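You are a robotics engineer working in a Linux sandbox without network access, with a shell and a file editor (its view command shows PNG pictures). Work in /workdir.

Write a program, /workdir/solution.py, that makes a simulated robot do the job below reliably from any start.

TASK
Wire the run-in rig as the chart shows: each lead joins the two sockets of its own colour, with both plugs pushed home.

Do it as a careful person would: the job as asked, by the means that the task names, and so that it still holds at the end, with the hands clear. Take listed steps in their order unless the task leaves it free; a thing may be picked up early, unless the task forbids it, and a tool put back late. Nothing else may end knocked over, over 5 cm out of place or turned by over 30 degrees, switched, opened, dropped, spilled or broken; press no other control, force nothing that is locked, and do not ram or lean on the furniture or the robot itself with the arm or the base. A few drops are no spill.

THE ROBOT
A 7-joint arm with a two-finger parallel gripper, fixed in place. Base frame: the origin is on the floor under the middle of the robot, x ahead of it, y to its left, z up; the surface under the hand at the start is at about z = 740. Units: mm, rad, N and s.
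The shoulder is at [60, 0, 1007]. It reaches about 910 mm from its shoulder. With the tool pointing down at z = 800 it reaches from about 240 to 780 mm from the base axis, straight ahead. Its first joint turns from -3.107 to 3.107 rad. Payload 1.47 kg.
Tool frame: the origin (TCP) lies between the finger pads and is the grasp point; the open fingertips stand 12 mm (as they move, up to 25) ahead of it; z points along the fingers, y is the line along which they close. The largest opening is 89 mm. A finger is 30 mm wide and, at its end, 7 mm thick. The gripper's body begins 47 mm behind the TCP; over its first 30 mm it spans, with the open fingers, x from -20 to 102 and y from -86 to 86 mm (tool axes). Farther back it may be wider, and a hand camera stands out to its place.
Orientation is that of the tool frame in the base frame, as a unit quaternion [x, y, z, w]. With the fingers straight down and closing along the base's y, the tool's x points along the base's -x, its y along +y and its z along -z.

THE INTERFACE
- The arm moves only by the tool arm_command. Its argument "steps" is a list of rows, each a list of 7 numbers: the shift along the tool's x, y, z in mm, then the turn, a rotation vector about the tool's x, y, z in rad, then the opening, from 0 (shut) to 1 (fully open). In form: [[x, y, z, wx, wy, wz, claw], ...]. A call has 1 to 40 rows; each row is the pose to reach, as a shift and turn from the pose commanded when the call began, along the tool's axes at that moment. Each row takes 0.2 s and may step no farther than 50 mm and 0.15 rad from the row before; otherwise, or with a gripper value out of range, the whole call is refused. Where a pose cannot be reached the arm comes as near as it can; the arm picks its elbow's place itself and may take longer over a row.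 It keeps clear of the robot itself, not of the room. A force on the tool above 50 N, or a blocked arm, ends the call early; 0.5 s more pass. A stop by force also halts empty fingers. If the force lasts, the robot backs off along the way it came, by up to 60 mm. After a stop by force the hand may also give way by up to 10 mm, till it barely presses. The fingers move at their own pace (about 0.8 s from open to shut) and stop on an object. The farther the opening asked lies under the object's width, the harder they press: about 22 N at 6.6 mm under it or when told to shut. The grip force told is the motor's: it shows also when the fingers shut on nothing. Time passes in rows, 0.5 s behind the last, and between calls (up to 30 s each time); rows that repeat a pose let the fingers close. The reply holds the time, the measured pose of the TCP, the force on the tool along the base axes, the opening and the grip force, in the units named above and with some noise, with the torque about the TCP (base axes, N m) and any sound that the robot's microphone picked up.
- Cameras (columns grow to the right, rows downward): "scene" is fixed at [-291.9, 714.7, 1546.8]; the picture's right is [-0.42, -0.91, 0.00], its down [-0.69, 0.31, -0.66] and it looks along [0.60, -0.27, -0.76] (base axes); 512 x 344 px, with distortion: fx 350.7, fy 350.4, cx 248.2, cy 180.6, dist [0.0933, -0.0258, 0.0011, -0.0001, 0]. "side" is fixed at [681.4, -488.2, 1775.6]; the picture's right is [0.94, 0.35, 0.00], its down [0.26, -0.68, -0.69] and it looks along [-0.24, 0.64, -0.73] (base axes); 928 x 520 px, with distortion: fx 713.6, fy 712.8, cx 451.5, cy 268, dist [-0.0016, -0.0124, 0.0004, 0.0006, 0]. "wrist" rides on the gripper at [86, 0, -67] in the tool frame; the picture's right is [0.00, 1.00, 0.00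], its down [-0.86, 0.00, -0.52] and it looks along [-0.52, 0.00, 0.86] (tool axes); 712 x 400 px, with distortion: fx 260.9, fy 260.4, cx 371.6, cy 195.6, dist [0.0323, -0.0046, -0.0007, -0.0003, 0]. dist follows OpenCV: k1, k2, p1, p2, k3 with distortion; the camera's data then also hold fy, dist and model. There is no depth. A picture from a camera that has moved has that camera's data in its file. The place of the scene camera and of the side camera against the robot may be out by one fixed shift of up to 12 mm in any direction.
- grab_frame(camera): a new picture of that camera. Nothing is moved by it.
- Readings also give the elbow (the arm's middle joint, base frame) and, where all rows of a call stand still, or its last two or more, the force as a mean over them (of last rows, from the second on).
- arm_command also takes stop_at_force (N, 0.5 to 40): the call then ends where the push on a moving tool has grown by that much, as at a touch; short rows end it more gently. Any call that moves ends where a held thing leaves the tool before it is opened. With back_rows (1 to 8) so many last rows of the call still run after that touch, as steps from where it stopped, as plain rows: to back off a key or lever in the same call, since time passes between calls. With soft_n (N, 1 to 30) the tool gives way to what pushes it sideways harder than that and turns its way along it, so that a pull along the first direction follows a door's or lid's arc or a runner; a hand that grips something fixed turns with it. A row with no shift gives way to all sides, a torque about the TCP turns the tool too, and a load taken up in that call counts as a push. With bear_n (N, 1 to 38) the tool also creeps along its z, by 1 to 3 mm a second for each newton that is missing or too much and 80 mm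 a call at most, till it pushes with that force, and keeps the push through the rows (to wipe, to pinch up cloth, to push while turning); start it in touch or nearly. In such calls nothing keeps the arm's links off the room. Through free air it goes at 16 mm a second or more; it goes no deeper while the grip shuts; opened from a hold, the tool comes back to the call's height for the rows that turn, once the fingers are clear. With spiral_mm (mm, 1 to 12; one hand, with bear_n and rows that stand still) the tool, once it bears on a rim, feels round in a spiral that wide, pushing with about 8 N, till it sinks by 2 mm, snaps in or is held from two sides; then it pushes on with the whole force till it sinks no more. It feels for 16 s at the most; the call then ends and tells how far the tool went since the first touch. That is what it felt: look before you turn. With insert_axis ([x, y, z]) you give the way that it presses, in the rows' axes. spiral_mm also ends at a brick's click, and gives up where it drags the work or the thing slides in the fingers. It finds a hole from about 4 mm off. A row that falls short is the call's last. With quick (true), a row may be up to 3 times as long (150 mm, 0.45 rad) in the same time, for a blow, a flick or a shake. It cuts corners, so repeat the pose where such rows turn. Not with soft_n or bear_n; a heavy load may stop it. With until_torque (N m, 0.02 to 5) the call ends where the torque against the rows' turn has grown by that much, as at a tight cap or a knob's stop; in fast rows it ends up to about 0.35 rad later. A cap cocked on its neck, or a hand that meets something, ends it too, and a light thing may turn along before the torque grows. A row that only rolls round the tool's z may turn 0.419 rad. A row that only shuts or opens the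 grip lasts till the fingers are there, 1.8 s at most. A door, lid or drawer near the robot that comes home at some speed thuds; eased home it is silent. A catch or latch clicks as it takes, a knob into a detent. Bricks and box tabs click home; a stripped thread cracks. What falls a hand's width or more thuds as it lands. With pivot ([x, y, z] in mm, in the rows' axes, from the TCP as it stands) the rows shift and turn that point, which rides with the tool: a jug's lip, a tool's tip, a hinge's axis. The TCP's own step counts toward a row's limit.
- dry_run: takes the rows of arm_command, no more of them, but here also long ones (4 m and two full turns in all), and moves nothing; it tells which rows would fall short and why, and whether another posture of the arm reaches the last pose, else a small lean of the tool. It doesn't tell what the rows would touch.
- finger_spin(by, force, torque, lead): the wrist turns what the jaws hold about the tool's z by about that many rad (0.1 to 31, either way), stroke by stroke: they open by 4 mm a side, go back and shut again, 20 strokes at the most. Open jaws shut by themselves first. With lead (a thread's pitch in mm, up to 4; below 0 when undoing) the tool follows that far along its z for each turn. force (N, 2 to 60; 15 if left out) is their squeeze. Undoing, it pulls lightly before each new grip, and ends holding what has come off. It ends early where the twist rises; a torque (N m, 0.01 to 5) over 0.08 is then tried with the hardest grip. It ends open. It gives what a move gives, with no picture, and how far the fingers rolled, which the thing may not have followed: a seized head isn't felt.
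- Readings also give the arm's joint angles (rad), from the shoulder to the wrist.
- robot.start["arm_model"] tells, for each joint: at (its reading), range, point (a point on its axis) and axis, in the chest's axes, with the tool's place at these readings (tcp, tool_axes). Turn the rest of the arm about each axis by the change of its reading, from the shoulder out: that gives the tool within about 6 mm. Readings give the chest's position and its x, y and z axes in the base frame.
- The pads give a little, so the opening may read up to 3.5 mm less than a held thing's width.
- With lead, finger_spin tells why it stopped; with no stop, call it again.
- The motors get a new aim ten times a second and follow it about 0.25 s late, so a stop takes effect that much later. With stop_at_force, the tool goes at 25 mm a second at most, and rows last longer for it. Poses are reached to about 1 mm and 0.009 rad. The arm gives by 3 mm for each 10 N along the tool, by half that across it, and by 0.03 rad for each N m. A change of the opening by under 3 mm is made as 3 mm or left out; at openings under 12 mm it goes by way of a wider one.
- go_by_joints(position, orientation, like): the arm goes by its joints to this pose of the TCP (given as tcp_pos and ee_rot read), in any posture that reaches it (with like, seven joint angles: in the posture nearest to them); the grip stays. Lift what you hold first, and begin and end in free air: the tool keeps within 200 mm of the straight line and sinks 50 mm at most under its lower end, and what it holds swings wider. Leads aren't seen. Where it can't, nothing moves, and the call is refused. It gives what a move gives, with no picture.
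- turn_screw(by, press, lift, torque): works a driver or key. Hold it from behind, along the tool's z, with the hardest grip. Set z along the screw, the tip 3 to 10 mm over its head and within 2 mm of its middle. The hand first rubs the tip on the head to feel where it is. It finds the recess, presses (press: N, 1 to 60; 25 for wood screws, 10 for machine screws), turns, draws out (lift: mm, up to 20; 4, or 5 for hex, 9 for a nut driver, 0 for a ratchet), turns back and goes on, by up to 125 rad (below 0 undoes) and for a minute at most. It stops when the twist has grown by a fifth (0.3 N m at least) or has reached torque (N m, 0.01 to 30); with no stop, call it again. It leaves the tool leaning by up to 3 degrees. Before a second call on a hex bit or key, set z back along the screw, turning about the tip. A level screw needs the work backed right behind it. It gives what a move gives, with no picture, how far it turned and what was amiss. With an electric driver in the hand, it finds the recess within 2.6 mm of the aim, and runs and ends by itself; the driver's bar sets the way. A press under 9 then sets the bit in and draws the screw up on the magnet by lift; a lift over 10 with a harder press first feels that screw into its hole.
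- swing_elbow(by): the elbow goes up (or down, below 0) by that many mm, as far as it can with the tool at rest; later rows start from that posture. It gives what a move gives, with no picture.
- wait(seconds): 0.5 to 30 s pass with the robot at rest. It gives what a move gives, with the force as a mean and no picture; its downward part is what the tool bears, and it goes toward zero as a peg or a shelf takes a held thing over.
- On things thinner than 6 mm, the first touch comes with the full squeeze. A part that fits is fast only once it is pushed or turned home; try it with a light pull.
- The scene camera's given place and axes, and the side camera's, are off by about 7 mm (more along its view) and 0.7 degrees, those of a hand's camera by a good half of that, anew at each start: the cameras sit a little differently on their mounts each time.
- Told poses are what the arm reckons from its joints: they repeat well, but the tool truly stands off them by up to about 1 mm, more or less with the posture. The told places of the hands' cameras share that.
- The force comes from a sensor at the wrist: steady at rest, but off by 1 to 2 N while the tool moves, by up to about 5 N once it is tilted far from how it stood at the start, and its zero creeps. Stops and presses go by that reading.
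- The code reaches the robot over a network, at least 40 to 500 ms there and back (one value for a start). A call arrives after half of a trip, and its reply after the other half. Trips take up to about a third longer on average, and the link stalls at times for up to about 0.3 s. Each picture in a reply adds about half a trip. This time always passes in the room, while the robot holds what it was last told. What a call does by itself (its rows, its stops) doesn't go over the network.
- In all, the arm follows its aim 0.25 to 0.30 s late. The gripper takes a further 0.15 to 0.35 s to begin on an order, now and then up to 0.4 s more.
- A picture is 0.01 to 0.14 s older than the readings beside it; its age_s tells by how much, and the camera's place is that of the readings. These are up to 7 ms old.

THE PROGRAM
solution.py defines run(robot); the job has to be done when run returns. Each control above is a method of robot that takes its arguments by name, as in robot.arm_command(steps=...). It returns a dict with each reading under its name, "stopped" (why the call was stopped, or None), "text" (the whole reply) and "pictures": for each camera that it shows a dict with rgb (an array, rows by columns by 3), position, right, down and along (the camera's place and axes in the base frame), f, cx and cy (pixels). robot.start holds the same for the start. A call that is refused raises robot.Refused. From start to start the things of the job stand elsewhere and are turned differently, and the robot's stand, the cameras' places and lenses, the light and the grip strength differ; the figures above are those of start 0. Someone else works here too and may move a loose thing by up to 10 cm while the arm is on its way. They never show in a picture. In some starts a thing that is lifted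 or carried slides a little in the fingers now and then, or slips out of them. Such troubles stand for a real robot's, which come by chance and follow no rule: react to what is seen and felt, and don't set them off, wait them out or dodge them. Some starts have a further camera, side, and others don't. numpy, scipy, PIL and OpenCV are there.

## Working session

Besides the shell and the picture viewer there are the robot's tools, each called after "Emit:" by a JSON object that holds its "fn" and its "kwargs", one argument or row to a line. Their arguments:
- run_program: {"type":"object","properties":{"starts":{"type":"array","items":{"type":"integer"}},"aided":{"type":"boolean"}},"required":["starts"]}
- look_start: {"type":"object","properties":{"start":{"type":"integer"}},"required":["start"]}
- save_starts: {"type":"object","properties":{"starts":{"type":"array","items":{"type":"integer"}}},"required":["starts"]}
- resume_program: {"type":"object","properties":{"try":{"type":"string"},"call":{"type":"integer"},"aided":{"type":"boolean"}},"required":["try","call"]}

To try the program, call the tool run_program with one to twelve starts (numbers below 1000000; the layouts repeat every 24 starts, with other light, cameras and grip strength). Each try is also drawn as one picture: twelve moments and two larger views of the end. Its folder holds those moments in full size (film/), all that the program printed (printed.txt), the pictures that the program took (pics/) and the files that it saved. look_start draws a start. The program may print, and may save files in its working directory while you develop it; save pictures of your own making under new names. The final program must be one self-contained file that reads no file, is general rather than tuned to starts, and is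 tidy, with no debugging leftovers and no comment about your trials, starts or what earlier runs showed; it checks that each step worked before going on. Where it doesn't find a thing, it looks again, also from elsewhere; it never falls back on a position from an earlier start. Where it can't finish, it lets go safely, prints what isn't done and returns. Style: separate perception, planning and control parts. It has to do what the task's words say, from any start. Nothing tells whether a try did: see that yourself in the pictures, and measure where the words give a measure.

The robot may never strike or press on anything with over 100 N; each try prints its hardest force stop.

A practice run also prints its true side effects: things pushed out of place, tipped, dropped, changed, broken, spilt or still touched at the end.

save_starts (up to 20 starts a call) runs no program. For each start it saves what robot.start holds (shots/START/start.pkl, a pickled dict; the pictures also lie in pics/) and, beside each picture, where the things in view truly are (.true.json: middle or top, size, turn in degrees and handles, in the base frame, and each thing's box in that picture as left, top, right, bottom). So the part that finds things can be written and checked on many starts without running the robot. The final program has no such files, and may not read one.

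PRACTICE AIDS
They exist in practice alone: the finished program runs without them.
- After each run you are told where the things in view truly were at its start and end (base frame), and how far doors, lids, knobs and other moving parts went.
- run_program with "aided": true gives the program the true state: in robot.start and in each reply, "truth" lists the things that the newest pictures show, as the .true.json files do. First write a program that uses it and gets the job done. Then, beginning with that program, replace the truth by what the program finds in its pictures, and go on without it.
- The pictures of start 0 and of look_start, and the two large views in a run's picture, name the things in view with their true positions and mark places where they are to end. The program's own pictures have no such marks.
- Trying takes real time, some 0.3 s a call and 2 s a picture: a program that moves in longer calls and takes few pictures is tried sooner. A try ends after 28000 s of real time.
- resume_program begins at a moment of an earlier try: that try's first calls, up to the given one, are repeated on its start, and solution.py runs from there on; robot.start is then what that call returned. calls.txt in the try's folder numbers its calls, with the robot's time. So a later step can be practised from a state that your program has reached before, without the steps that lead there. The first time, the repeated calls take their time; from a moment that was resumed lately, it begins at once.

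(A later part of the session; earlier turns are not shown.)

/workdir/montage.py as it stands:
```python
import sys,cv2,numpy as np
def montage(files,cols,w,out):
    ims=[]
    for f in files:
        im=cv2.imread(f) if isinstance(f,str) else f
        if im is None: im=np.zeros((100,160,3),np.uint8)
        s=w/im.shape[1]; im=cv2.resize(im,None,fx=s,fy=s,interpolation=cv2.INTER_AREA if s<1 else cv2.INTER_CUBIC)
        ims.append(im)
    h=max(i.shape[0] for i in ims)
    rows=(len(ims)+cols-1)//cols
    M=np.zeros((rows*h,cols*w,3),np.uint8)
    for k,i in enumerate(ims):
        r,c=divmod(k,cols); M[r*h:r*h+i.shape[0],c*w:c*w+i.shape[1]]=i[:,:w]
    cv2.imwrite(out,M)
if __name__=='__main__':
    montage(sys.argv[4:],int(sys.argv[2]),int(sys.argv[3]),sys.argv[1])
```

Emit:
{"fn": "run_program", "kwargs": {
  "starts": [18,19,20,21,22,23]
}}

```text
start 18: the program ran to its end; ended at 760 s after 305 calls; force stops 0; side effects: none; picture: runs/023_start18/film.png
truly, at the start (base frame, mm): red lead middle [19.0, 475.0, 743.0]; red plug middle [44.0, 584.0, 746.0], turned -44.0 degrees; red plug middle [127.0, 504.0, 746.0], turned -44.0 degrees; black lead middle [104.0, 388.0, 744.0]; black plug middle [166.0, 481.0, 746.0], turned -65.0 degrees; black plug middle [216.0, 376.0, 747.0], turned -65.0 degrees; yellow lead middle [205.0, 357.0, 743.0]; yellow plug middle [270.0, 448.0, 746.0], turned -67.0 degrees; yellow plug middle [316.0, 341.0, 746.0], turned -67.0 degrees; green lead middle [332.0, 150.0, 743.0]; green plug middle [387.0, 248.0, 746.0], turned -61.0 degrees; green plug middle [444.0, 147.0, 746.0], turned -61.0 degrees; blue lead middle [483.0, 83.0, 743.0]; blue plug middle [563.0, 161.0, 746.0], turned -77.0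 degrees; blue plug middle [589.0, 48.0, 746.0], turned -77.0 degrees
truly, at the end (base frame, mm): red lead middle [220.0, 436.0, 772.0]; red plug middle [246.0, 543.0, 786.0], turned -45.0 degrees; red plug middle [327.0, 462.0, 786.0], turned -45.0 degrees; black lead middle [246.0, 410.0, 770.0]; black plug middle [272.0, 517.0, 786.0], turned -45.0 degrees; black plug middle [353.0, 436.0, 786.0], turned -45.0 degrees; yellow lead middle [414.0, 246.0, 775.0]; yellow plug middle [423.0, 366.0, 786.0], turned -45.0 degrees; yellow plug middle [534.0, 255.0, 786.0], turned -45.0 degrees; green lead middle [441.0, 221.0, 771.0]; green plug middle [449.0, 340.0, 786.0], turned -45.0 degrees; green plug middle [561.0, 229.0, 786.0], turned -45.0 degrees; blue lead middle [467.0, 194.0, 773.0]; blue plug middle [475.0, 314.0, 786.0], turned -45.0 degrees; blue plug middle [587.0, 202.0, 786.0], turned -45.0 degrees
Trying again: a yellow plug is not where it was seen
All ten plugs are home.

start 19: the program ran to its end; ended at 689 s after 266 calls; force stops 0; side effects: none; picture: runs/023_start19/film.png
truly, at the start (base frame, mm): red lead middle [242.0, 502.0, 743.0]; red plug middle [273.0, 610.0, 746.0], turned -47.0 degrees; red plug middle [352.0, 525.0, 746.0], turned -47.0 degrees; black lead middle [223.0, 419.0, 744.0]; black plug middle [277.0, 518.0, 747.0], turned -59.0 degrees; black plug middle [334.0, 416.0, 746.0], turned -60.0 degrees; yellow lead middle [382.0, 259.0, 744.0]; yellow plug middle [398.0, 370.0, 746.0], turned -40.0 degrees; yellow plug middle [489.0, 294.0, 747.0], turned -39.0 degrees; green lead middle [495.0, 238.0, 743.0]; green plug middle [475.0, 348.0, 746.0], turned -21.0 degrees; green plug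 middle [583.0, 307.0, 746.0], turned -21.0 degrees; blue lead middle [569.0, 112.0, 743.0]; blue plug middle [590.0, 221.0, 746.0], turned -42.0 degrees; blue plug middle [676.0, 143.0, 746.0], turned -42.0 degrees
truly, at the end (base frame, mm): red lead middle [326.0, 471.0, 771.0]; red plug middle [352.0, 578.0, 786.0], turned -45.0 degrees; red plug middle [433.0, 497.0, 786.0], turned -45.0 degrees; black lead middle [352.0, 445.0, 772.0]; black plug middle [378.0, 552.0, 786.0], turned -45.0 degrees; black plug middle [459.0, 471.0, 786.0], turned -45.0 degrees; yellow lead middle [521.0, 282.0, 772.0]; yellow plug middle [529.0, 402.0, 786.0], turned -45.0 degrees; yellow plug middle [640.0, 290.0, 786.0], turned -45.0 degrees; green lead middle [547.0, 256.0, 773.0]; green plug middle [555.0, 376.0, 786.0], turned -45.0 degrees; green plug middle [667.0, 264.0, 786.0], turned -45.0 degrees; blue lead middle [578.0, 235.0, 773.0]; blue plug middle [693.0, 238.0, 786.0], turned -45.0 degrees; blue plug middle [581.0, 349.0, 786.0], turned -45.0 degrees
Trying again: a yellow plug is not where it was seen
All ten plugs are home.

start 20: the program ran to its end; ended at 682 s after 295 calls; force stops 0; side effects: none; picture: runs/023_start20/film.png
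truly, at the start (base frame, mm): red lead middle [282.0, 340.0, 743.0]; red plug middle [301.0, 451.0, 746.0], turned -41.0 degrees; red plug middle [388.0, 374.0, 746.0], turned -41.0 degrees; black lead middle [433.0, 328.0, 743.0]; black plug middle [471.0, 434.0, 746.0], turned -51.0 degrees; black plug middle [543.0, 344.0, 746.0], turned -51.0 degrees; yellow lead middle [509.0, 196.0, 744.0]; yellow plug middle [564.0, 294.0, 746.0], turned -61.0 degrees; yellow plug middle [621.0, 192.0, 746.0], turned -61.0 degrees; green lead middle [576.0, 148.0, 743.0]; green plug middle [598.0, 258.0, 746.0], turned -42.0 degrees; green plug middle [683.0, 180.0, 746.0], turned -42.0 degrees; blue lead middle [735.0, 47.0, 743.0]; blue plug middle [727.0, 158.0, 746.0], turned -27.0 degrees; blue plug middle [831.0, 106.0, 746.0], turned -27.0 degrees
truly, at the end (base frame, mm): red lead middle [414.0, 397.0, 770.0]; red plug middle [504.0, 427.0, 786.0], turned -45.0 degrees; red plug middle [423.0, 508.0, 786.0], turned -45.0 degrees; black lead middle [426.0, 373.0, 776.0]; black plug middle [449.0, 482.0, 786.0], turned -45.0 degrees; black plug middle [530.0, 400.0, 786.0], turned -45.0 degrees; yellow lead middle [591.0, 211.0, 772.0]; yellow plug middle [599.0, 331.0, 786.0], turned -45.0 degrees; yellow plug middle [711.0, 219.0, 786.0], turned -45.0 degrees; green lead middle [618.0, 186.0, 769.0]; green plug middle [626.0, 305.0, 786.0], turned -45.0 degrees; green plug middle [737.0, 193.0, 786.0], turned -45.0 degrees; blue lead middle [644.0, 159.0, 774.0]; blue plug middle [652.0, 279.0, 786.0], turned -45.0 degrees; blue plug middle [764.0, 167.0, 786.0], turned -45.0 degrees
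All ten plugs are home.

start 21: the program ran to its end; ended at 689 s after 285 calls; force stops 0; side effects: none; picture: runs/023_start21/film.png
truly, at the start (base frame, mm): red lead middle [255.0, 587.0, 743.0]; red plug middle [221.0, 694.0, 746.0], turned -14.0 degrees; red plug middle [334.0, 666.0, 746.0], turned -14.0 degrees; black lead middle [345.0, 276.0, 743.0]; black plug middle [386.0, 379.0, 747.0], turned -56.0 degrees; black plug middle [460.0, 284.0, 747.0], turned -56.0 degrees; yellow lead middle [407.0, 339.0, 743.0]; yellow plug middle [377.0, 446.0, 746.0], turned -14.0 degrees; yellow plug middle [489.0, 416.0, 746.0], turned -15.0 degrees; green lead middle [482.0, 256.0, 744.0]; green plug middle [516.0, 359.0, 747.0], turned -49.0 degrees; green plug middle [588.0, 284.0, 746.0], turned -44.0 degrees; blue lead middle [533.0, 127.0, 743.0]; blue plug middle [612.0, 206.0, 746.0], turned -76.0 degrees; blue plug middle [640.0, 93.0, 746.0], turned -76.0 degrees
truly, at the end (base frame, mm): red lead middle [392.0, 439.0, 779.0]; red plug middle [387.0, 543.0, 786.0], turned -45.0 degrees; red plug middle [469.0, 462.0, 786.0], turned 135.0 degrees; black lead middle [398.0, 406.0, 763.0]; black plug middle [414.0, 517.0, 786.0], turned -45.0 degrees; black plug middle [495.0, 436.0, 786.0], turned -45.0 degrees; yellow lead middle [554.0, 250.0, 771.0]; yellow plug middle [564.0, 366.0, 786.0], turned -45.0 degrees; yellow plug middle [676.0, 255.0, 786.0], turned -45.0 degrees; green lead middle [583.0, 222.0, 769.0]; green plug middle [590.0, 340.0, 786.0], turned -45.0 degrees; green plug middle [702.0, 229.0, 786.0], turned -45.0 degrees; blue lead middle [610.0, 195.0, 768.0]; blue plug middle [616.0, 314.0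, 786.0], turned -45.0 degrees; blue plug middle [728.0, 202.0, 786.0], turned -45.0 degrees
Trying again: a yellow plug is not where it was seen
All ten plugs are home.

start 22: the program ran to its end; ended at 701 s after 275 calls; force stops 0; side effects: none; picture: runs/023_start22/film.png
truly, at the start (base frame, mm): red lead middle [106.0, 617.0, 743.0]; red plug middle [191.0, 690.0, 746.0], turned -81.0 degrees; red plug middle [210.0, 576.0, 746.0], turned -81.0 degrees; black lead middle [188.0, 446.0, 743.0]; black plug middle [263.0, 528.0, 746.0], turned -73.0 degrees; black plug middle [296.0, 417.0, 746.0], turned -73.0 degrees; yellow lead middle [353.0, 248.0, 743.0]; yellow plug middle [345.0, 360.0, 746.0], turned -27.0 degrees; yellow plug middle [448.0, 306.0, 746.0], turned -27.0 degrees; green lead middle [492.0, 186.0, 743.0]; green plug middle [512.0, 296.0, 746.0], turned -42.0 degrees; green plug middle [599.0, 219.0, 746.0], turned -42.0 degrees; blue lead middle [750.0, 62.0, 743.0]; blue plug middle [753.0, 173.0, 746.0], turned -33.0 degrees; blue plug middle [851.0, 110.0, 746.0], turned -33.0 degrees
truly, at the end (base frame, mm): red lead middle [290.0, 436.0, 773.0]; red plug middle [316.0, 543.0, 786.0], turned -45.0 degrees; red plug middle [398.0, 462.0, 786.0], turned -45.0 degrees; black lead middle [317.0, 410.0, 771.0]; black plug middle [343.0, 517.0, 786.0], turned -45.0 degrees; black plug middle [424.0, 436.0, 786.0], turned -45.0 degrees; yellow lead middle [485.0, 247.0, 772.0]; yellow plug middle [493.0, 366.0, 786.0], turned -45.0 degrees; yellow plug middle [605.0, 255.0, 786.0], turned -45.0 degrees; green lead middle [512.0, 221.0, 769.0]; green plug middle [520.0, 340.0, 786.0], turned -45.0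 degrees; green plug middle [631.0, 229.0, 786.0], turned -45.0 degrees; blue lead middle [538.0, 194.0, 774.0]; blue plug middle [546.0, 314.0, 786.0], turned -45.0 degrees; blue plug middle [657.0, 202.0, 786.0], turned -45.0 degrees
Trying again: a red plug is not where it was seen
Trying again: a blue plug is not where it was seen
All ten plugs are home.

start 23: the program ran to its end; ended at 849 s after 359 calls; force stops 0; side effects: none; picture: runs/023_start23/film.png
truly, at the start (base frame, mm): red lead middle [121.0, 616.0, 743.0]; red plug middle [182.0, 710.0, 746.0], turned -64.0 degrees; red plug middle [233.0, 605.0, 746.0], turned -64.0 degrees; black lead middle [306.0, 265.0, 744.0]; black plug middle [294.0, 376.0, 746.0], turned -26.0 degrees; black plug middle [401.0, 326.0, 747.0], turned -27.0 degrees; yellow lead middle [393.0, 289.0, 743.0]; yellow plug middle [390.0, 401.0, 746.0], turned -29.0 degrees; yellow plug middle [490.0, 343.0, 746.0], turned -29.0 degrees; green lead middle [489.0, 175.0, 743.0]; green plug middle [519.0, 282.0, 746.0], turned -47.0 degrees; green plug middle [598.0, 198.0, 746.0], turned -47.0 degrees; blue lead middle [501.0, -23.0, 740.0]; blue plug middle [513.0, 88.0, 746.0], turned -38.0 degrees; blue plug middle [605.0, 17.0, 746.0], turned -38.0 degrees
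truly, at the end (base frame, mm): red lead middle [290.0, 436.0, 772.0]; red plug middle [317.0, 543.0, 786.0], turned -45.0 degrees; red plug middle [398.0, 462.0, 786.0], turned -45.0 degrees; black lead middle [319.0, 409.0, 771.0]; black plug middle [343.0, 517.0, 786.0], turned -45.0 degrees; black plug middle [424.0, 436.0, 786.0], turned -45.0 degrees; yellow lead middle [485.0, 248.0, 771.0]; yellow plug middle [493.0, 366.0, 786.0], turned -45.0 degrees; yellow plug middle [605.0, 255.0, 786.0], turned -45.0 degrees; green lead middle [512.0, 221.0, 769.0]; green plug middle [520.0, 340.0, 786.0], turned -45.0 degrees; green plug middle [631.0, 229.0, 786.0], turned -45.0 degrees; blue lead middle [538.0, 194.0, 773.0]; blue plug middle [546.0, 314.0, 786.0], turned -45.0 degrees; blue plug middle [657.0, 202.0, 786.0], turned -45.0 degrees
Trying again: a red plug is not where it was seen
All ten plugs are home.
```

```bash
cd /workdir; head -12 runs/022_start12/calls.txt | cut -c1-220; cat runs/022_start12/printed.txt; echo; cat runs/02[23]_*/calls.txt | sed 's/[-0-9.]\+/N/g' | cut -c1-110 | sort | uniq -c | sort -rn | head -30
```

```text
1 2.5 s arm_command
2 3.8 s arm_command
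3 4.2 s grab_frame
4 7.5 s arm_command
5 9.2 s arm_command
6 9.7 s grab_frame
7 13.7 s arm_command
8 15.6 s arm_command
9 17.5 s arm_command
10 18.0 s grab_frame
11 23.9 s arm_command
12 25.8 s arm_command
Trying again: missed a black plug
Trying again: a yellow plug is not where it was seen
All ten plugs are home.

   2981 N N s arm_command
    562 N N s grab_frame
     64 N N s go_by_joints
```

```bash
cd /workdir && python3 - <<'EOF'
import cv2, glob, numpy as np
from montage import montage
ims = []
for d in sorted(glob.glob('runs/02[23]_start*'), key=lambda s: int(s.split('start')[1])):
    fs = sorted(glob.glob(d + '/pics/*_wrist.png'))
    for f in (fs[-4], fs[-3], fs[-2], fs[-1]):
        im = cv2.imread(f)[40:300, 130:610].copy(); cv2.putText(im, d.split('start')[1], (6, 24), 0, 0.8, (255, 0, 255), 2); ims.append(im)
montage(ims[:24], 4, 400, '/workdir/tmp/end_a.png'); montage(ims[24:], 4, 400, '/workdir/tmp/end_b.png')
EOF
```

```text
(no output)
```

View /workdir/tmp/end_a.png

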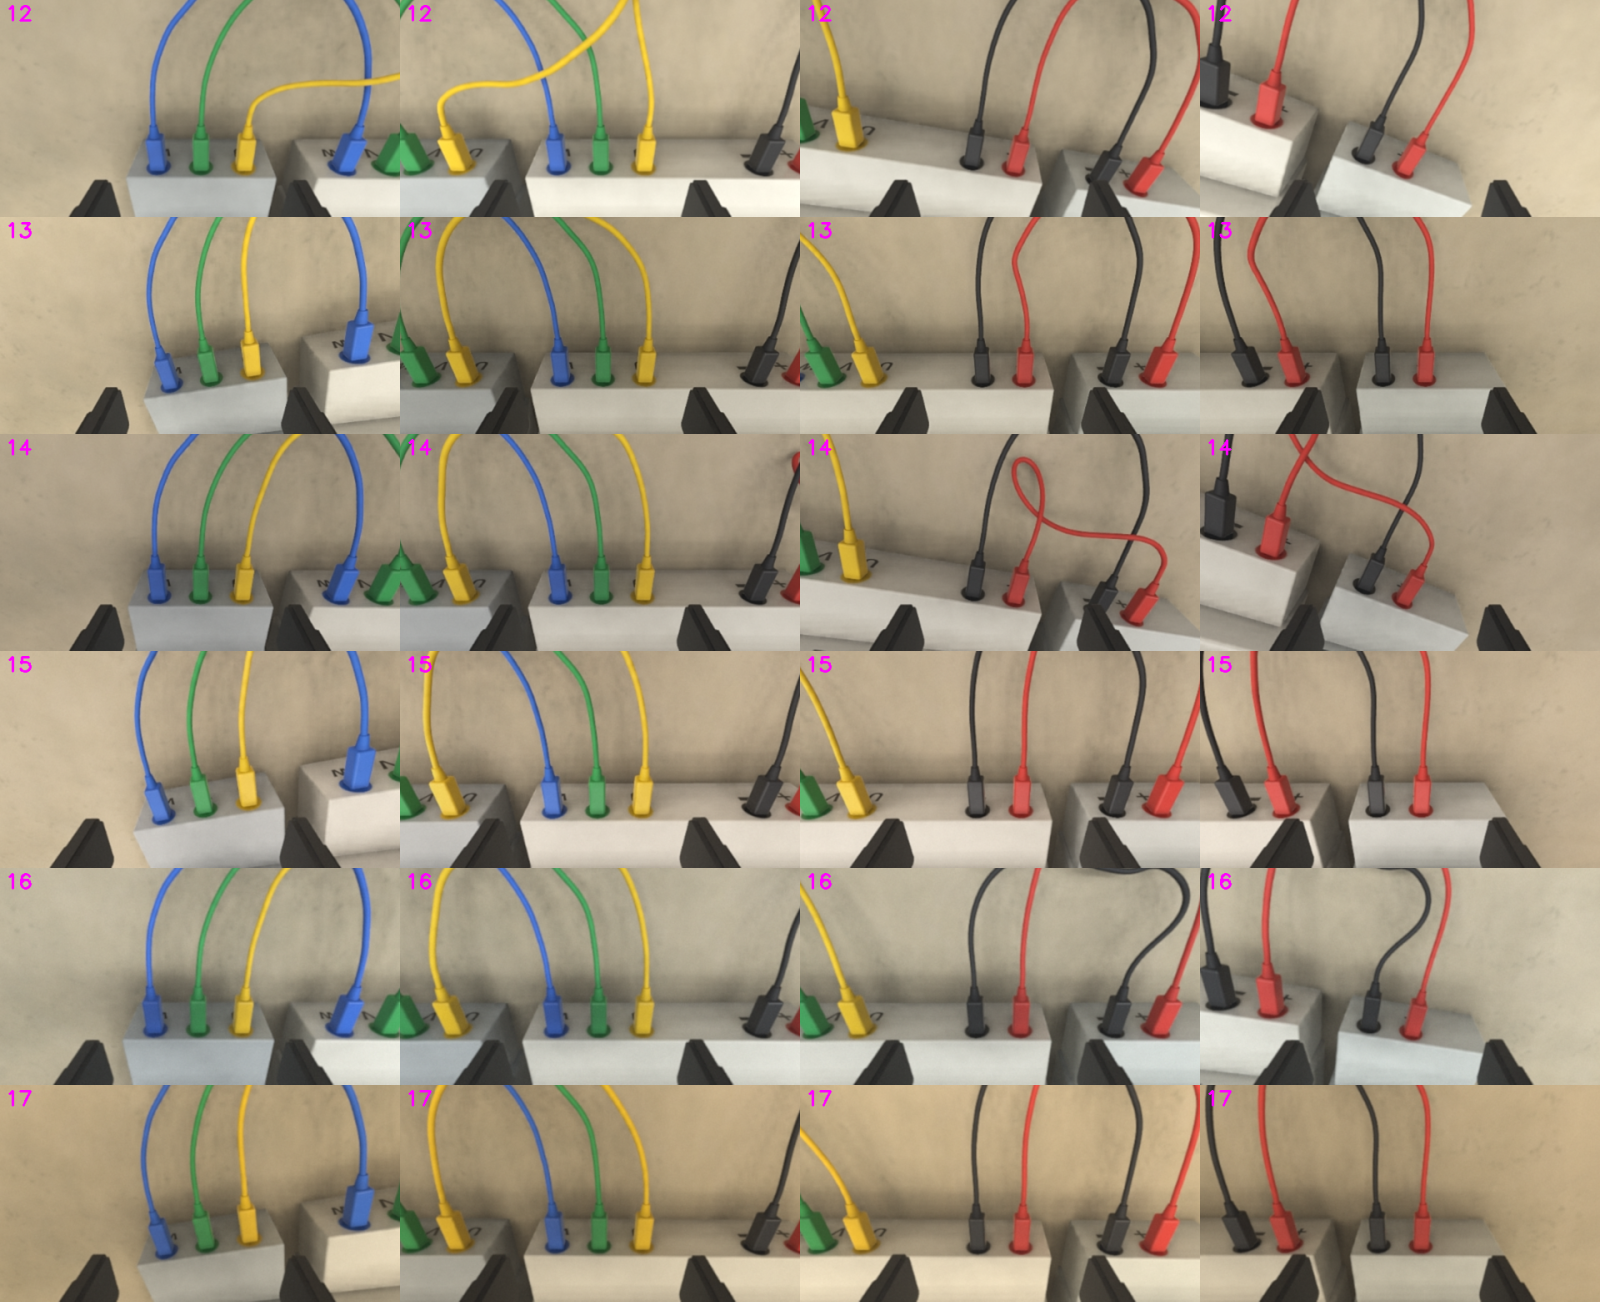

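View /workdir/tmp/end_b.png

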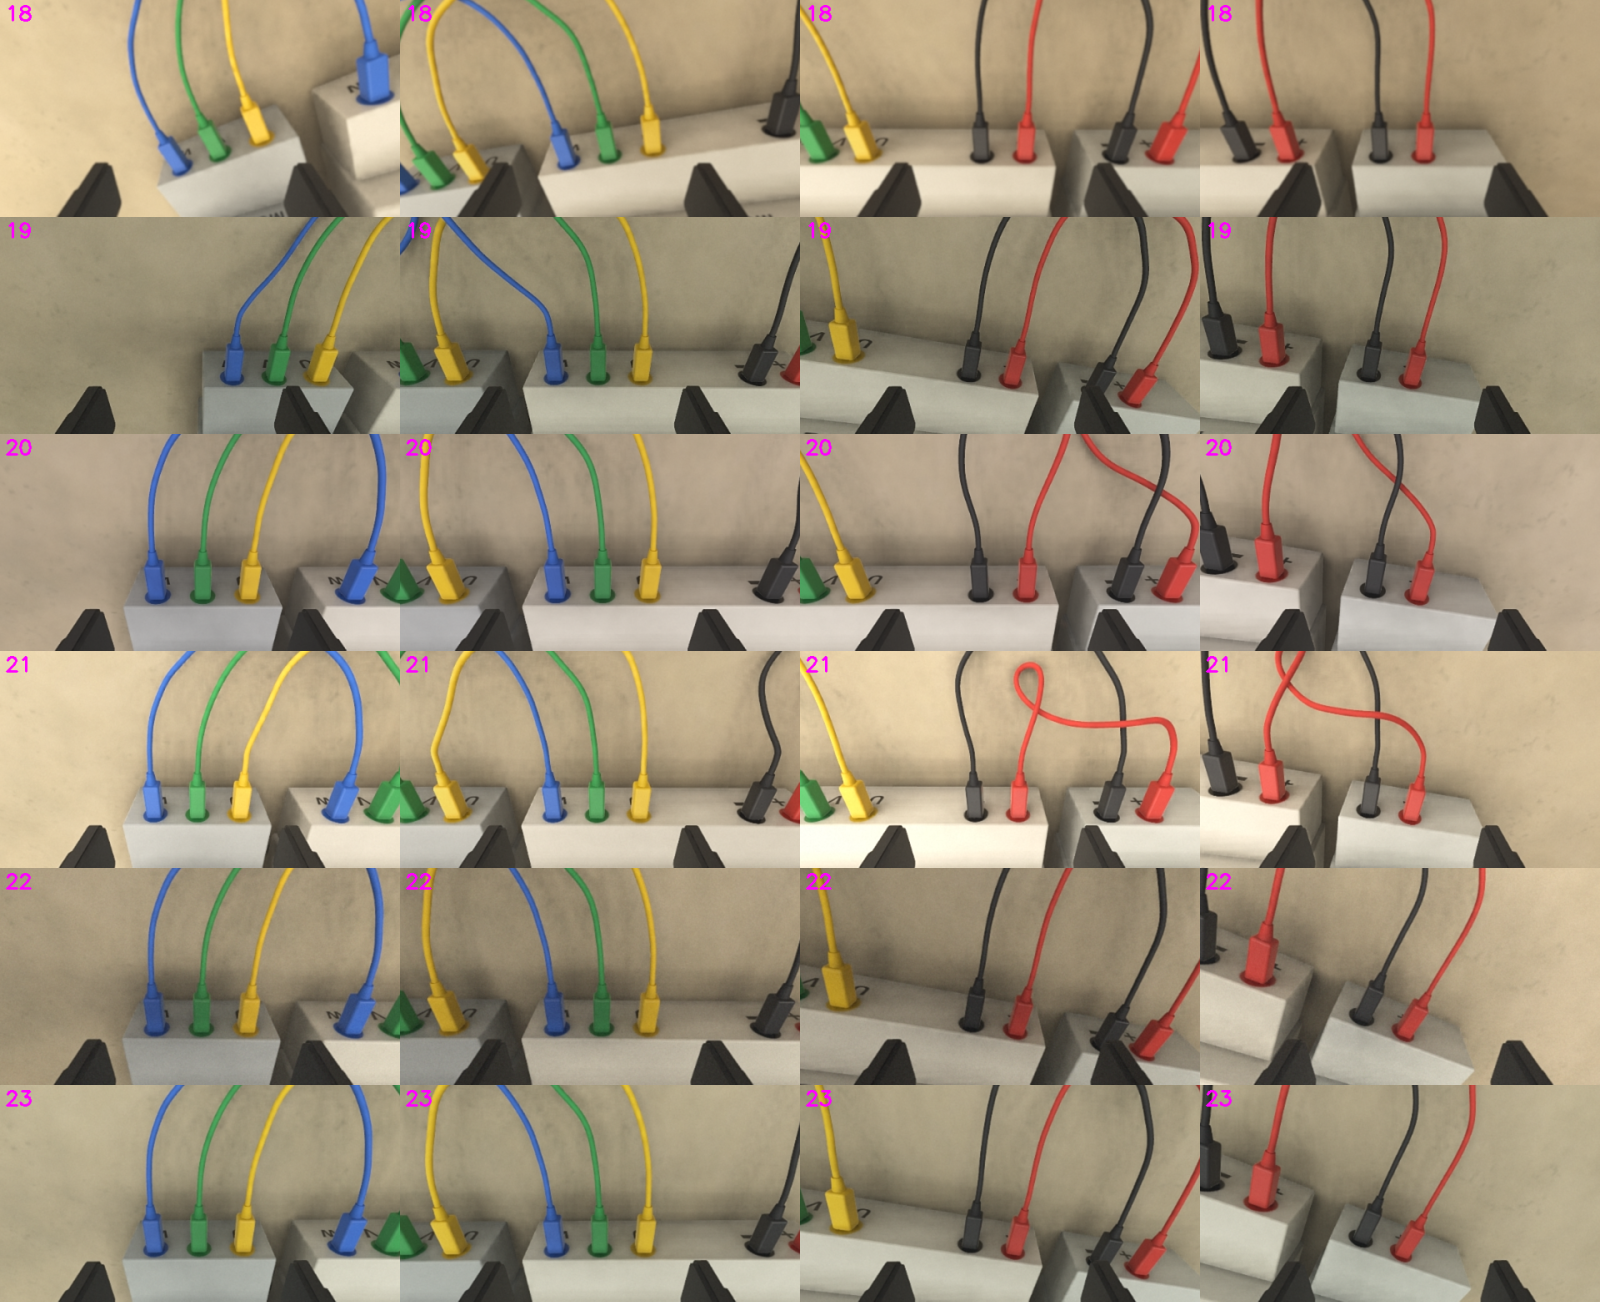

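```bash
cd /workdir && cp solution.py tmp/solution_final_023.py; grep -l "slipped" runs/*/printed.txt runs/*/trace.txt 2>/dev/null | head -20; cat runs/01[5-9]_*/trace.txt runs/02[01]_*/trace.txt | grep "STOP\|SOUND" | sed 's/[-0-9.]\+/N/g' | sed 's/\[.*//' | cut -c1-140 | sed 's/  */ /g' | sort | uniq -c | sort -rn | head
```

```text
runs/008_start4/printed.txt
runs/012_start49/printed.txt
runs/015_start76/printed.txt
runs/015_start79/printed.txt
runs/012_start49/trace.txt
runs/015_start76/trace.txt
runs/015_start79/trace.txt
    233  N SOUND snap
     36  N STOP call N stopped in row N: it sank and bears again, or is held from two sides; the commanded pose is now the measured one 
     34  N STOP call N force 
      3 N STOP call N force 
      1  N STOP call N stopped in row N: the force on the tool passed its limit at N N (the readings are from after the stop); the commanded pose
```

Emit:
{"fn": "run_program", "kwargs": {
  "starts": [5012,71237,300016,480017,90021,654323,200007,777001]
}}

```text
start 5012: the program ran to its end; ended at 674 s after 277 calls; force stops 0; side effects: none; picture: runs/024_start5012/film.png
truly, at the start (base frame, mm): red lead middle [282.0, 340.0, 743.0]; red plug middle [301.0, 451.0, 746.0], turned -41.0 degrees; red plug middle [388.0, 374.0, 746.0], turned -41.0 degrees; black lead middle [433.0, 328.0, 743.0]; black plug middle [471.0, 434.0, 746.0], turned -51.0 degrees; black plug middle [543.0, 344.0, 746.0], turned -51.0 degrees; yellow lead middle [509.0, 196.0, 744.0]; yellow plug middle [564.0, 294.0, 746.0], turned -61.0 degrees; yellow plug middle [621.0, 192.0, 746.0], turned -61.0 degrees; green lead middle [576.0, 148.0, 743.0]; green plug middle [598.0, 258.0, 746.0], turned -42.0 degrees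; green plug middle [683.0, 180.0, 746.0], turned -42.0 degrees; blue lead middle [735.0, 47.0, 743.0]; blue plug middle [727.0, 158.0, 746.0], turned -27.0 degrees; blue plug middle [831.0, 106.0, 746.0], turned -27.0 degrees
truly, at the end (base frame, mm): red lead middle [415.0, 396.0, 771.0]; red plug middle [504.0, 427.0, 786.0], turned -45.0 degrees; red plug middle [423.0, 508.0, 786.0], turned -45.0 degrees; black lead middle [426.0, 374.0, 776.0]; black plug middle [449.0, 482.0, 786.0], turned -45.0 degrees; black plug middle [530.0, 400.0, 786.0], turned -45.0 degrees; yellow lead middle [592.0, 211.0, 771.0]; yellow plug middle [599.0, 331.0, 786.0], turned -45.0 degrees; yellow plug middle [711.0, 219.0, 786.0], turned -45.0 degrees; green lead middle [618.0, 186.0, 769.0]; green plug middle [626.0, 305.0, 786.0], turned -45.0 degrees; green plug middle [737.0, 193.0, 786.0], turned -45.0 degrees; blue lead middle [644.0, 159.0, 774.0]; blue plug middle [652.0, 279.0, 786.0], turned -45.0 degrees; blue plug middle [764.0, 167.0, 786.0], turned -45.0 degrees
All ten plugs are home.

start 71237: the program ran to its end; ended at 806 s after 319 calls; force stops 0; side effects: none; picture: runs/024_start71237/film.png
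truly, at the start (base frame, mm): red lead middle [169.0, 402.0, 742.0]; red plug middle [177.0, 513.0, 746.0], turned -35.0 degrees; red plug middle [271.0, 446.0, 746.0], turned -35.0 degrees; black lead middle [249.0, 499.0, 743.0]; black plug middle [279.0, 585.0, 746.0], turned -45.0 degrees; black plug middle [361.0, 503.0, 746.0], turned -45.0 degrees; yellow lead middle [424.0, 240.0, 744.0]; yellow plug middle [466.0, 343.0, 746.0], turned -53.0 degrees; yellow plug middle [536.0, 251.0, 747.0], turned -54.0 degrees; green lead middle [489.0, 240.0, 743.0]; green plug middle [528.0, 346.0, 746.0], turned -51.0 degrees; green plug middle [600.0, 255.0, 746.0], turned -52.0 degrees; blue lead middle [692.0, 55.0, 743.0]; blue plug middle [675.0, 165.0, 746.0], turned -22.0 degrees; blue plug middle [782.0, 121.0, 746.0], turned -22.0 degrees
truly, at the end (base frame, mm): red lead middle [332.0, 471.0, 769.0]; red plug middle [352.0, 579.0, 786.0], turned -45.0 degrees; red plug middle [433.0, 497.0, 786.0], turned -45.0 degrees; black lead middle [350.0, 458.0, 771.0]; black plug middle [378.0, 552.0, 786.0], turned -45.0 degrees; black plug middle [459.0, 471.0, 786.0], turned -45.0 degrees; yellow lead middle [521.0, 282.0, 772.0]; yellow plug middle [529.0, 402.0, 786.0], turned -45.0 degrees; yellow plug middle [640.0, 290.0, 786.0], turned -45.0 degrees; green lead middle [547.0, 257.0, 770.0]; green plug middle [555.0, 376.0, 786.0], turned -45.0 degrees; green plug middle [667.0, 264.0, 786.0], turned -45.0 degrees; blue lead middle [573.0, 230.0, 774.0]; blue plug middle [581.0, 349.0, 786.0], turned -45.0 degrees; blue plug middle [693.0, 238.0, 786.0], turned -45.0 degrees
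Trying again: a blue plug is not where it was seen
All ten plugs are home.

start 300016: the program ran to its end; ended at 720 s after 308 calls; force stops 0; side effects: none; picture: runs/024_start300016/film.png
truly, at the start (base frame, mm): red lead middle [218.0, 281.0, 742.0]; red plug middle [235.0, 392.0, 746.0], turned -41.0 degrees; red plug middle [325.0, 315.0, 747.0], turned -38.0 degrees; black lead middle [341.0, 263.0, 745.0]; black plug middle [412.0, 328.0, 746.0], turned -74.0 degrees; black plug middle [443.0, 217.0, 746.0], turned -74.0 degrees; yellow lead middle [532.0, 135.0, 743.0]; yellow plug middle [536.0, 247.0, 746.0], turned -33.0 degrees; yellow plug middle [633.0, 183.0, 746.0], turned -33.0 degrees; green lead middle [563.0, 32.0, 743.0]; green plug middle [527.0, 138.0, 747.0], turned -13.0 degrees; green plug middle [640.0, 113.0, 746.0], turned -13.0 degrees; blue lead middle [688.0, -82.0, 743.0]; blue plug middle [679.0, 30.0, 746.0], turned -27.0 degrees; blue plug middle [783.0, -22.0, 746.0], turned -27.0 degrees
truly, at the end (base frame, mm): red lead middle [362.0, 369.0, 764.0]; red plug middle [387.0, 472.0, 786.0], turned -45.0 degrees; red plug middle [468.0, 391.0, 786.0], turned -45.0 degrees; black lead middle [390.0, 367.0, 766.0]; black plug middle [414.0, 446.0, 786.0], turned -45.0 degrees; black plug middle [495.0, 365.0, 786.0], turned -45.0 degrees; yellow lead middle [557.0, 178.0, 767.0]; yellow plug middle [564.0, 296.0, 786.0], turned -45.0 degrees; yellow plug middle [676.0, 184.0, 786.0], turned -45.0 degrees; green lead middle [583.0, 150.0, 772.0]; green plug middle [590.0, 270.0, 786.0], turned -45.0 degrees; green plug middle [702.0, 158.0, 786.0], turned -45.0 degrees; blue lead middle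 [608.0, 125.0, 772.0]; blue plug middle [616.0, 243.0, 786.0], turned -45.0 degrees; blue plug middle [728.0, 132.0, 786.0], turned -45.0 degrees
Trying again: a blue plug is not where it was seen
All ten plugs are home.

start 480017: the program ran to its end; ended at 847 s after 321 calls; force stops 0; side effects: none; picture: runs/024_start480017/film.png
truly, at the start (base frame, mm): red lead middle [120.0, 657.0, 743.0]; red plug middle [187.0, 746.0, 746.0], turned -68.0 degrees; red plug middle [230.0, 638.0, 746.0], turned -68.0 degrees; black lead middle [201.0, 463.0, 743.0]; black plug middle [283.0, 540.0, 746.0], turned -78.0 degrees; black plug middle [307.0, 427.0, 746.0], turned -78.0 degrees; yellow lead middle [361.0, 378.0, 747.0]; yellow plug middle [366.0, 493.0, 746.0], turned -36.0 degrees; yellow plug middle [460.0, 424.0, 746.0], turned -36.0 degrees; green lead middle [312.0, 273.0, 743.0]; green plug middle [355.0, 377.0, 746.0], turned -54.0 degrees; green plug middle [424.0, 283.0, 746.0], turned -54.0 degrees; blue lead middle [499.0, 120.0, 743.0]; blue plug middle [532.0, 226.0, 746.0], turned -48.0 degrees; blue plug middle [610.0, 140.0, 746.0], turned -48.0 degrees
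truly, at the end (base frame, mm): red lead middle [290.0, 507.0, 772.0]; red plug middle [317.0, 614.0, 786.0], turned -45.0 degrees; red plug middle [398.0, 532.0, 786.0], turned -45.0 degrees; black lead middle [317.0, 481.0, 769.0]; black plug middle [343.0, 588.0, 786.0], turned -45.0 degrees; black plug middle [424.0, 506.0, 786.0], turned -45.0 degrees; yellow lead middle [488.0, 314.0, 776.0]; yellow plug middle [494.0, 437.0, 786.0], turned -45.0 degrees; yellow plug middle [605.0, 325.0, 786.0], turned -45.0 degrees; green lead middle [511.0, 291.0, 775.0]; green plug middle [520.0, 411.0, 786.0], turned -45.0 degrees; green plug middle [631.0, 299.0, 786.0], turned -45.0 degrees; blue lead middle [538.0, 265.0, 771.0]; blue plug middle [546.0, 385.0, 786.0], turned -45.0 degrees; blue plug middle [658.0, 273.0, 786.0], turned -45.0 degrees
Trying again: a yellow plug is not where it was seen
Trying again: a red plug is not where it was seen
All ten plugs are home.

start 90021: the program ran to its end; ended at 780 s after 316 calls; force stops 0; side effects: none; picture: runs/024_start90021/film.png
truly, at the start (base frame, mm): red lead middle [255.0, 587.0, 743.0]; red plug middle [221.0, 694.0, 746.0], turned -14.0 degrees; red plug middle [334.0, 666.0, 746.0], turned -14.0 degrees; black lead middle [345.0, 276.0, 743.0]; black plug middle [386.0, 379.0, 747.0], turned -56.0 degrees; black plug middle [460.0, 284.0, 747.0], turned -56.0 degrees; yellow lead middle [407.0, 339.0, 743.0]; yellow plug middle [377.0, 446.0, 746.0], turned -14.0 degrees; yellow plug middle [489.0, 416.0, 746.0], turned -15.0 degrees; green lead middle [482.0, 256.0, 744.0]; green plug middle [516.0, 359.0, 747.0], turned -49.0 degrees; green plug middle [588.0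, 284.0, 746.0], turned -44.0 degrees; blue lead middle [533.0, 127.0, 743.0]; blue plug middle [612.0, 206.0, 746.0], turned -76.0 degrees; blue plug middle [640.0, 93.0, 746.0], turned -76.0 degrees
truly, at the end (base frame, mm): red lead middle [361.0, 436.0, 772.0]; red plug middle [387.0, 543.0, 786.0], turned -45.0 degrees; red plug middle [469.0, 462.0, 786.0], turned -45.0 degrees; black lead middle [395.0, 405.0, 769.0]; black plug middle [413.0, 517.0, 786.0], turned -45.0 degrees; black plug middle [495.0, 436.0, 786.0], turned -45.0 degrees; yellow lead middle [553.0, 250.0, 772.0]; yellow plug middle [564.0, 367.0, 786.0], turned -45.0 degrees; yellow plug middle [676.0, 255.0, 786.0], turned -46.0 degrees; green lead middle [582.0, 221.0, 770.0]; green plug middle [590.0, 340.0, 786.0], turned -45.0 degrees; green plug middle [702.0, 229.0, 786.0], turned -45.0 degrees; blue lead middle [610.0, 195.0, 769.0]; blue plug middle [616.0, 314.0, 786.0], turned -45.0 degrees; blue plug middle [728.0, 202.0, 786.0], turned -45.0 degrees
All ten plugs are home.

start 654323: the program ran to its end; ended at 751 s after 290 calls; force stops 0; side effects: none; picture: runs/024_start654323/film.png
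truly, at the start (base frame, mm): red lead middle [230.0, 392.0, 743.0]; red plug middle [260.0, 500.0, 746.0], turned -47.0 degrees; red plug middle [339.0, 415.0, 746.0], turned -47.0 degrees; black lead middle [262.0, 223.0, 743.0]; black plug middle [293.0, 331.0, 746.0], turned -47.0 degrees; black plug middle [372.0, 246.0, 746.0], turned -47.0 degrees; yellow lead middle [478.0, 110.0, 744.0]; yellow plug middle [444.0, 209.0, 746.0], turned -17.0 degrees; yellow plug middle [563.0, 195.0, 746.0], turned -18.0 degrees; green lead middle [483.0, 121.0, 743.0]; green plug middle [528.0, 232.0, 746.0], turned -47.0 degrees; green plug middle [586.0, 130.0, 746.0], turned -50.0 degrees; blue lead middle [568.0, -50.0, 743.0]; blue plug middle [588.0, 60.0, 746.0], turned -41.0 degrees; blue plug middle [675.0, -16.0, 746.0], turned -41.0 degrees
truly, at the end (base frame, mm): red lead middle [290.0, 368.0, 772.0]; red plug middle [317.0, 473.0, 786.0], turned -45.0 degrees; red plug middle [398.0, 391.0, 786.0], turned -45.0 degrees; black lead middle [316.0, 356.0, 771.0]; black plug middle [424.0, 365.0, 786.0], turned -45.0 degrees; black plug middle [343.0, 446.0, 786.0], turned -45.0 degrees; yellow lead middle [488.0, 177.0, 769.0]; yellow plug middle [493.0, 296.0, 786.0], turned -45.0 degrees; yellow plug middle [605.0, 184.0, 786.0], turned -45.0 degrees; green lead middle [512.0, 151.0, 769.0]; green plug middle [520.0, 270.0, 786.0], turned -45.0 degrees; green plug middle [631.0, 158.0, 786.0], turned -45.0 degrees; blue lead middle [538.0, 124.0, 774.0]; blue plug middle [546.0, 243.0, 786.0], turned -45.0 degrees; blue plug middle [658.0, 132.0, 786.0], turned -45.0 degrees
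All ten plugs are home.

start 200007: the program ran to its end; ended at 828 s after 349 calls; force stops 0; side effects: none; picture: runs/024_start200007/film.png
truly, at the start (base frame, mm): red lead middle [70.0, 660.0, 743.0]; red plug middle [120.0, 760.0, 746.0], turned -58.0 degrees; red plug middle [182.0, 662.0, 746.0], turned -58.0 degrees; black lead middle [151.0, 491.0, 743.0]; black plug middle [224.0, 576.0, 746.0], turned -71.0 degrees; black plug middle [261.0, 466.0, 746.0], turned -71.0 degrees; yellow lead middle [258.0, 366.0, 743.0]; yellow plug middle [330.0, 451.0, 746.0], turned -72.0 degrees; yellow plug middle [367.0, 341.0, 746.0], turned -72.0 degrees; green lead middle [398.0, 217.0, 743.0]; green plug middle [422.0, 326.0, 746.0], turned -44.0 degrees; green plug middle [506.0, 246.0, 746.0], turned -44.0 degrees; blue lead middle [619.0, 71.0, 743.0]; blue plug middle [580.0, 176.0, 746.0], turned -11.0 degrees; blue plug middle [694.0, 154.0, 746.0], turned -11.0 degrees
truly, at the end (base frame, mm): red lead middle [259.0, 507.0, 775.0]; red plug middle [246.0, 614.0, 786.0], turned -45.0 degrees; red plug middle [327.0, 532.0, 786.0], turned 79.0 degrees; black lead middle [251.0, 480.0, 769.0]; black plug middle [272.0, 587.0, 786.0], turned -45.0 degrees; black plug middle [353.0, 506.0, 786.0], turned -45.0 degrees; yellow lead middle [415.0, 317.0, 773.0]; yellow plug middle [423.0, 437.0, 786.0], turned -45.0 degrees; yellow plug middle [535.0, 325.0, 786.0], turned -45.0 degrees; green lead middle [441.0, 292.0, 769.0]; green plug middle [449.0, 411.0, 786.0], turned -45.0 degrees; green plug middle [561.0, 299.0, 786.0], turned -45.0 degrees; blue lead middle [467.0, 265.0, 771.0]; blue plug middle [475.0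, 385.0, 786.0], turned -45.0 degrees; blue plug middle [587.0, 273.0, 786.0], turned -45.0 degrees
Trying again: a blue plug is not where it was seen
All ten plugs are home.

start 777001: the program ran to its end; ended at 1046 s after 445 calls; force stops 0; side effects: none; picture: runs/024_start777001/film.png
truly, at the start (base frame, mm): red lead middle [175.0, 447.0, 744.0]; red plug middle [116.0, 553.0, 746.0], turned 1.0 degrees; red plug middle [236.0, 531.0, 746.0], turned 2.0 degrees; black lead middle [206.0, 475.0, 743.0]; black plug middle [211.0, 588.0, 746.0], turned -34.0 degrees; black plug middle [306.0, 522.0, 746.0], turned -33.0 degrees; yellow lead middle [307.0, 411.0, 743.0]; yellow plug middle [368.0, 513.0, 746.0], turned -70.0 degrees; yellow plug middle [407.0, 403.0, 746.0], turned -70.0 degrees; green lead middle [308.0, 260.0, 742.0]; green plug middle [323.0, 371.0, 747.0], turned -39.0 degrees; green plug middle [413.0, 299.0, 746.0], turned -39.0 degrees; blue lead middle [579.0, 188.0, 743.0]; blue plug middle [658.0, 267.0, 746.0], turned -76.0 degrees; blue plug middle [686.0, 154.0, 746.0], turned -76.0 degrees
truly, at the end (base frame, mm): red lead middle [255.0, 542.0, 772.0]; red plug middle [281.0, 649.0, 786.0], turned -45.0 degrees; red plug middle [362.0, 568.0, 786.0], turned -45.0 degrees; black lead middle [282.0, 516.0, 770.0]; black plug middle [307.0, 623.0, 786.0], turned -45.0 degrees; black plug middle [389.0, 542.0, 786.0], turned -45.0 degrees; yellow lead middle [461.0, 346.0, 771.0]; yellow plug middle [458.0, 472.0, 786.0], turned -45.0 degrees; yellow plug middle [570.0, 361.0, 786.0], turned -45.0 degrees; green lead middle [481.0, 369.0, 783.0]; green plug middle [484.0, 446.0, 786.0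], turned 59.0 degrees; green plug middle [594.0, 334.0, 786.0], turned -46.0 degrees; blue lead middle [503.0, 301.0, 769.0]; blue plug middle [510.0, 420.0, 786.0], turned -45.0 degrees; blue plug middle [622.0, 309.0, 786.0], turned -45.0 degrees
Trying again: a blue plug is not where it was seen
Trying again: a green plug is not where it was seen
Trying again: missed a green plug
Trying again: missed a green plug
All ten plugs are home.
```

```bash
cd /workdir && ls runs/024_start777001/pics/*.png | wc -l; ls runs/024_start777001/pics/*_wrist.png | tail -22 | xargs -n1 basename | paste -sd' '; python3 - <<'EOF'
import cv2, glob
from montage import montage
fs = sorted(glob.glob('runs/024_start777001/pics/*_wrist.png'))
ims = []
for k in range(len(fs) - 16, len(fs)):
    im = cv2.imread(fs[k]); cv2.putText(im, '%d %s' % (k, fs[k][-13:-10]), (8, 28), 0, 1, (255, 0, 255), 2); ims.append(im)
montage(ims, 4, 480, 'tmp/m.png')
EOF
```

```text
69
347_wrist.png 354_wrist.png 359_wrist.png 368_wrist.png 372_wrist.png 387_wrist.png 391_wrist.png 395_wrist.png 399_wrist.png 409_wrist.png 413_wrist.png 428_wrist.png 432_wrist.png 445_wrist.png 450_wrist.png 456_wrist.png 466_wrist.png 474_wrist.png 478_wrist.png 482_wrist.png 486_wrist.png 490_wrist.png
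```

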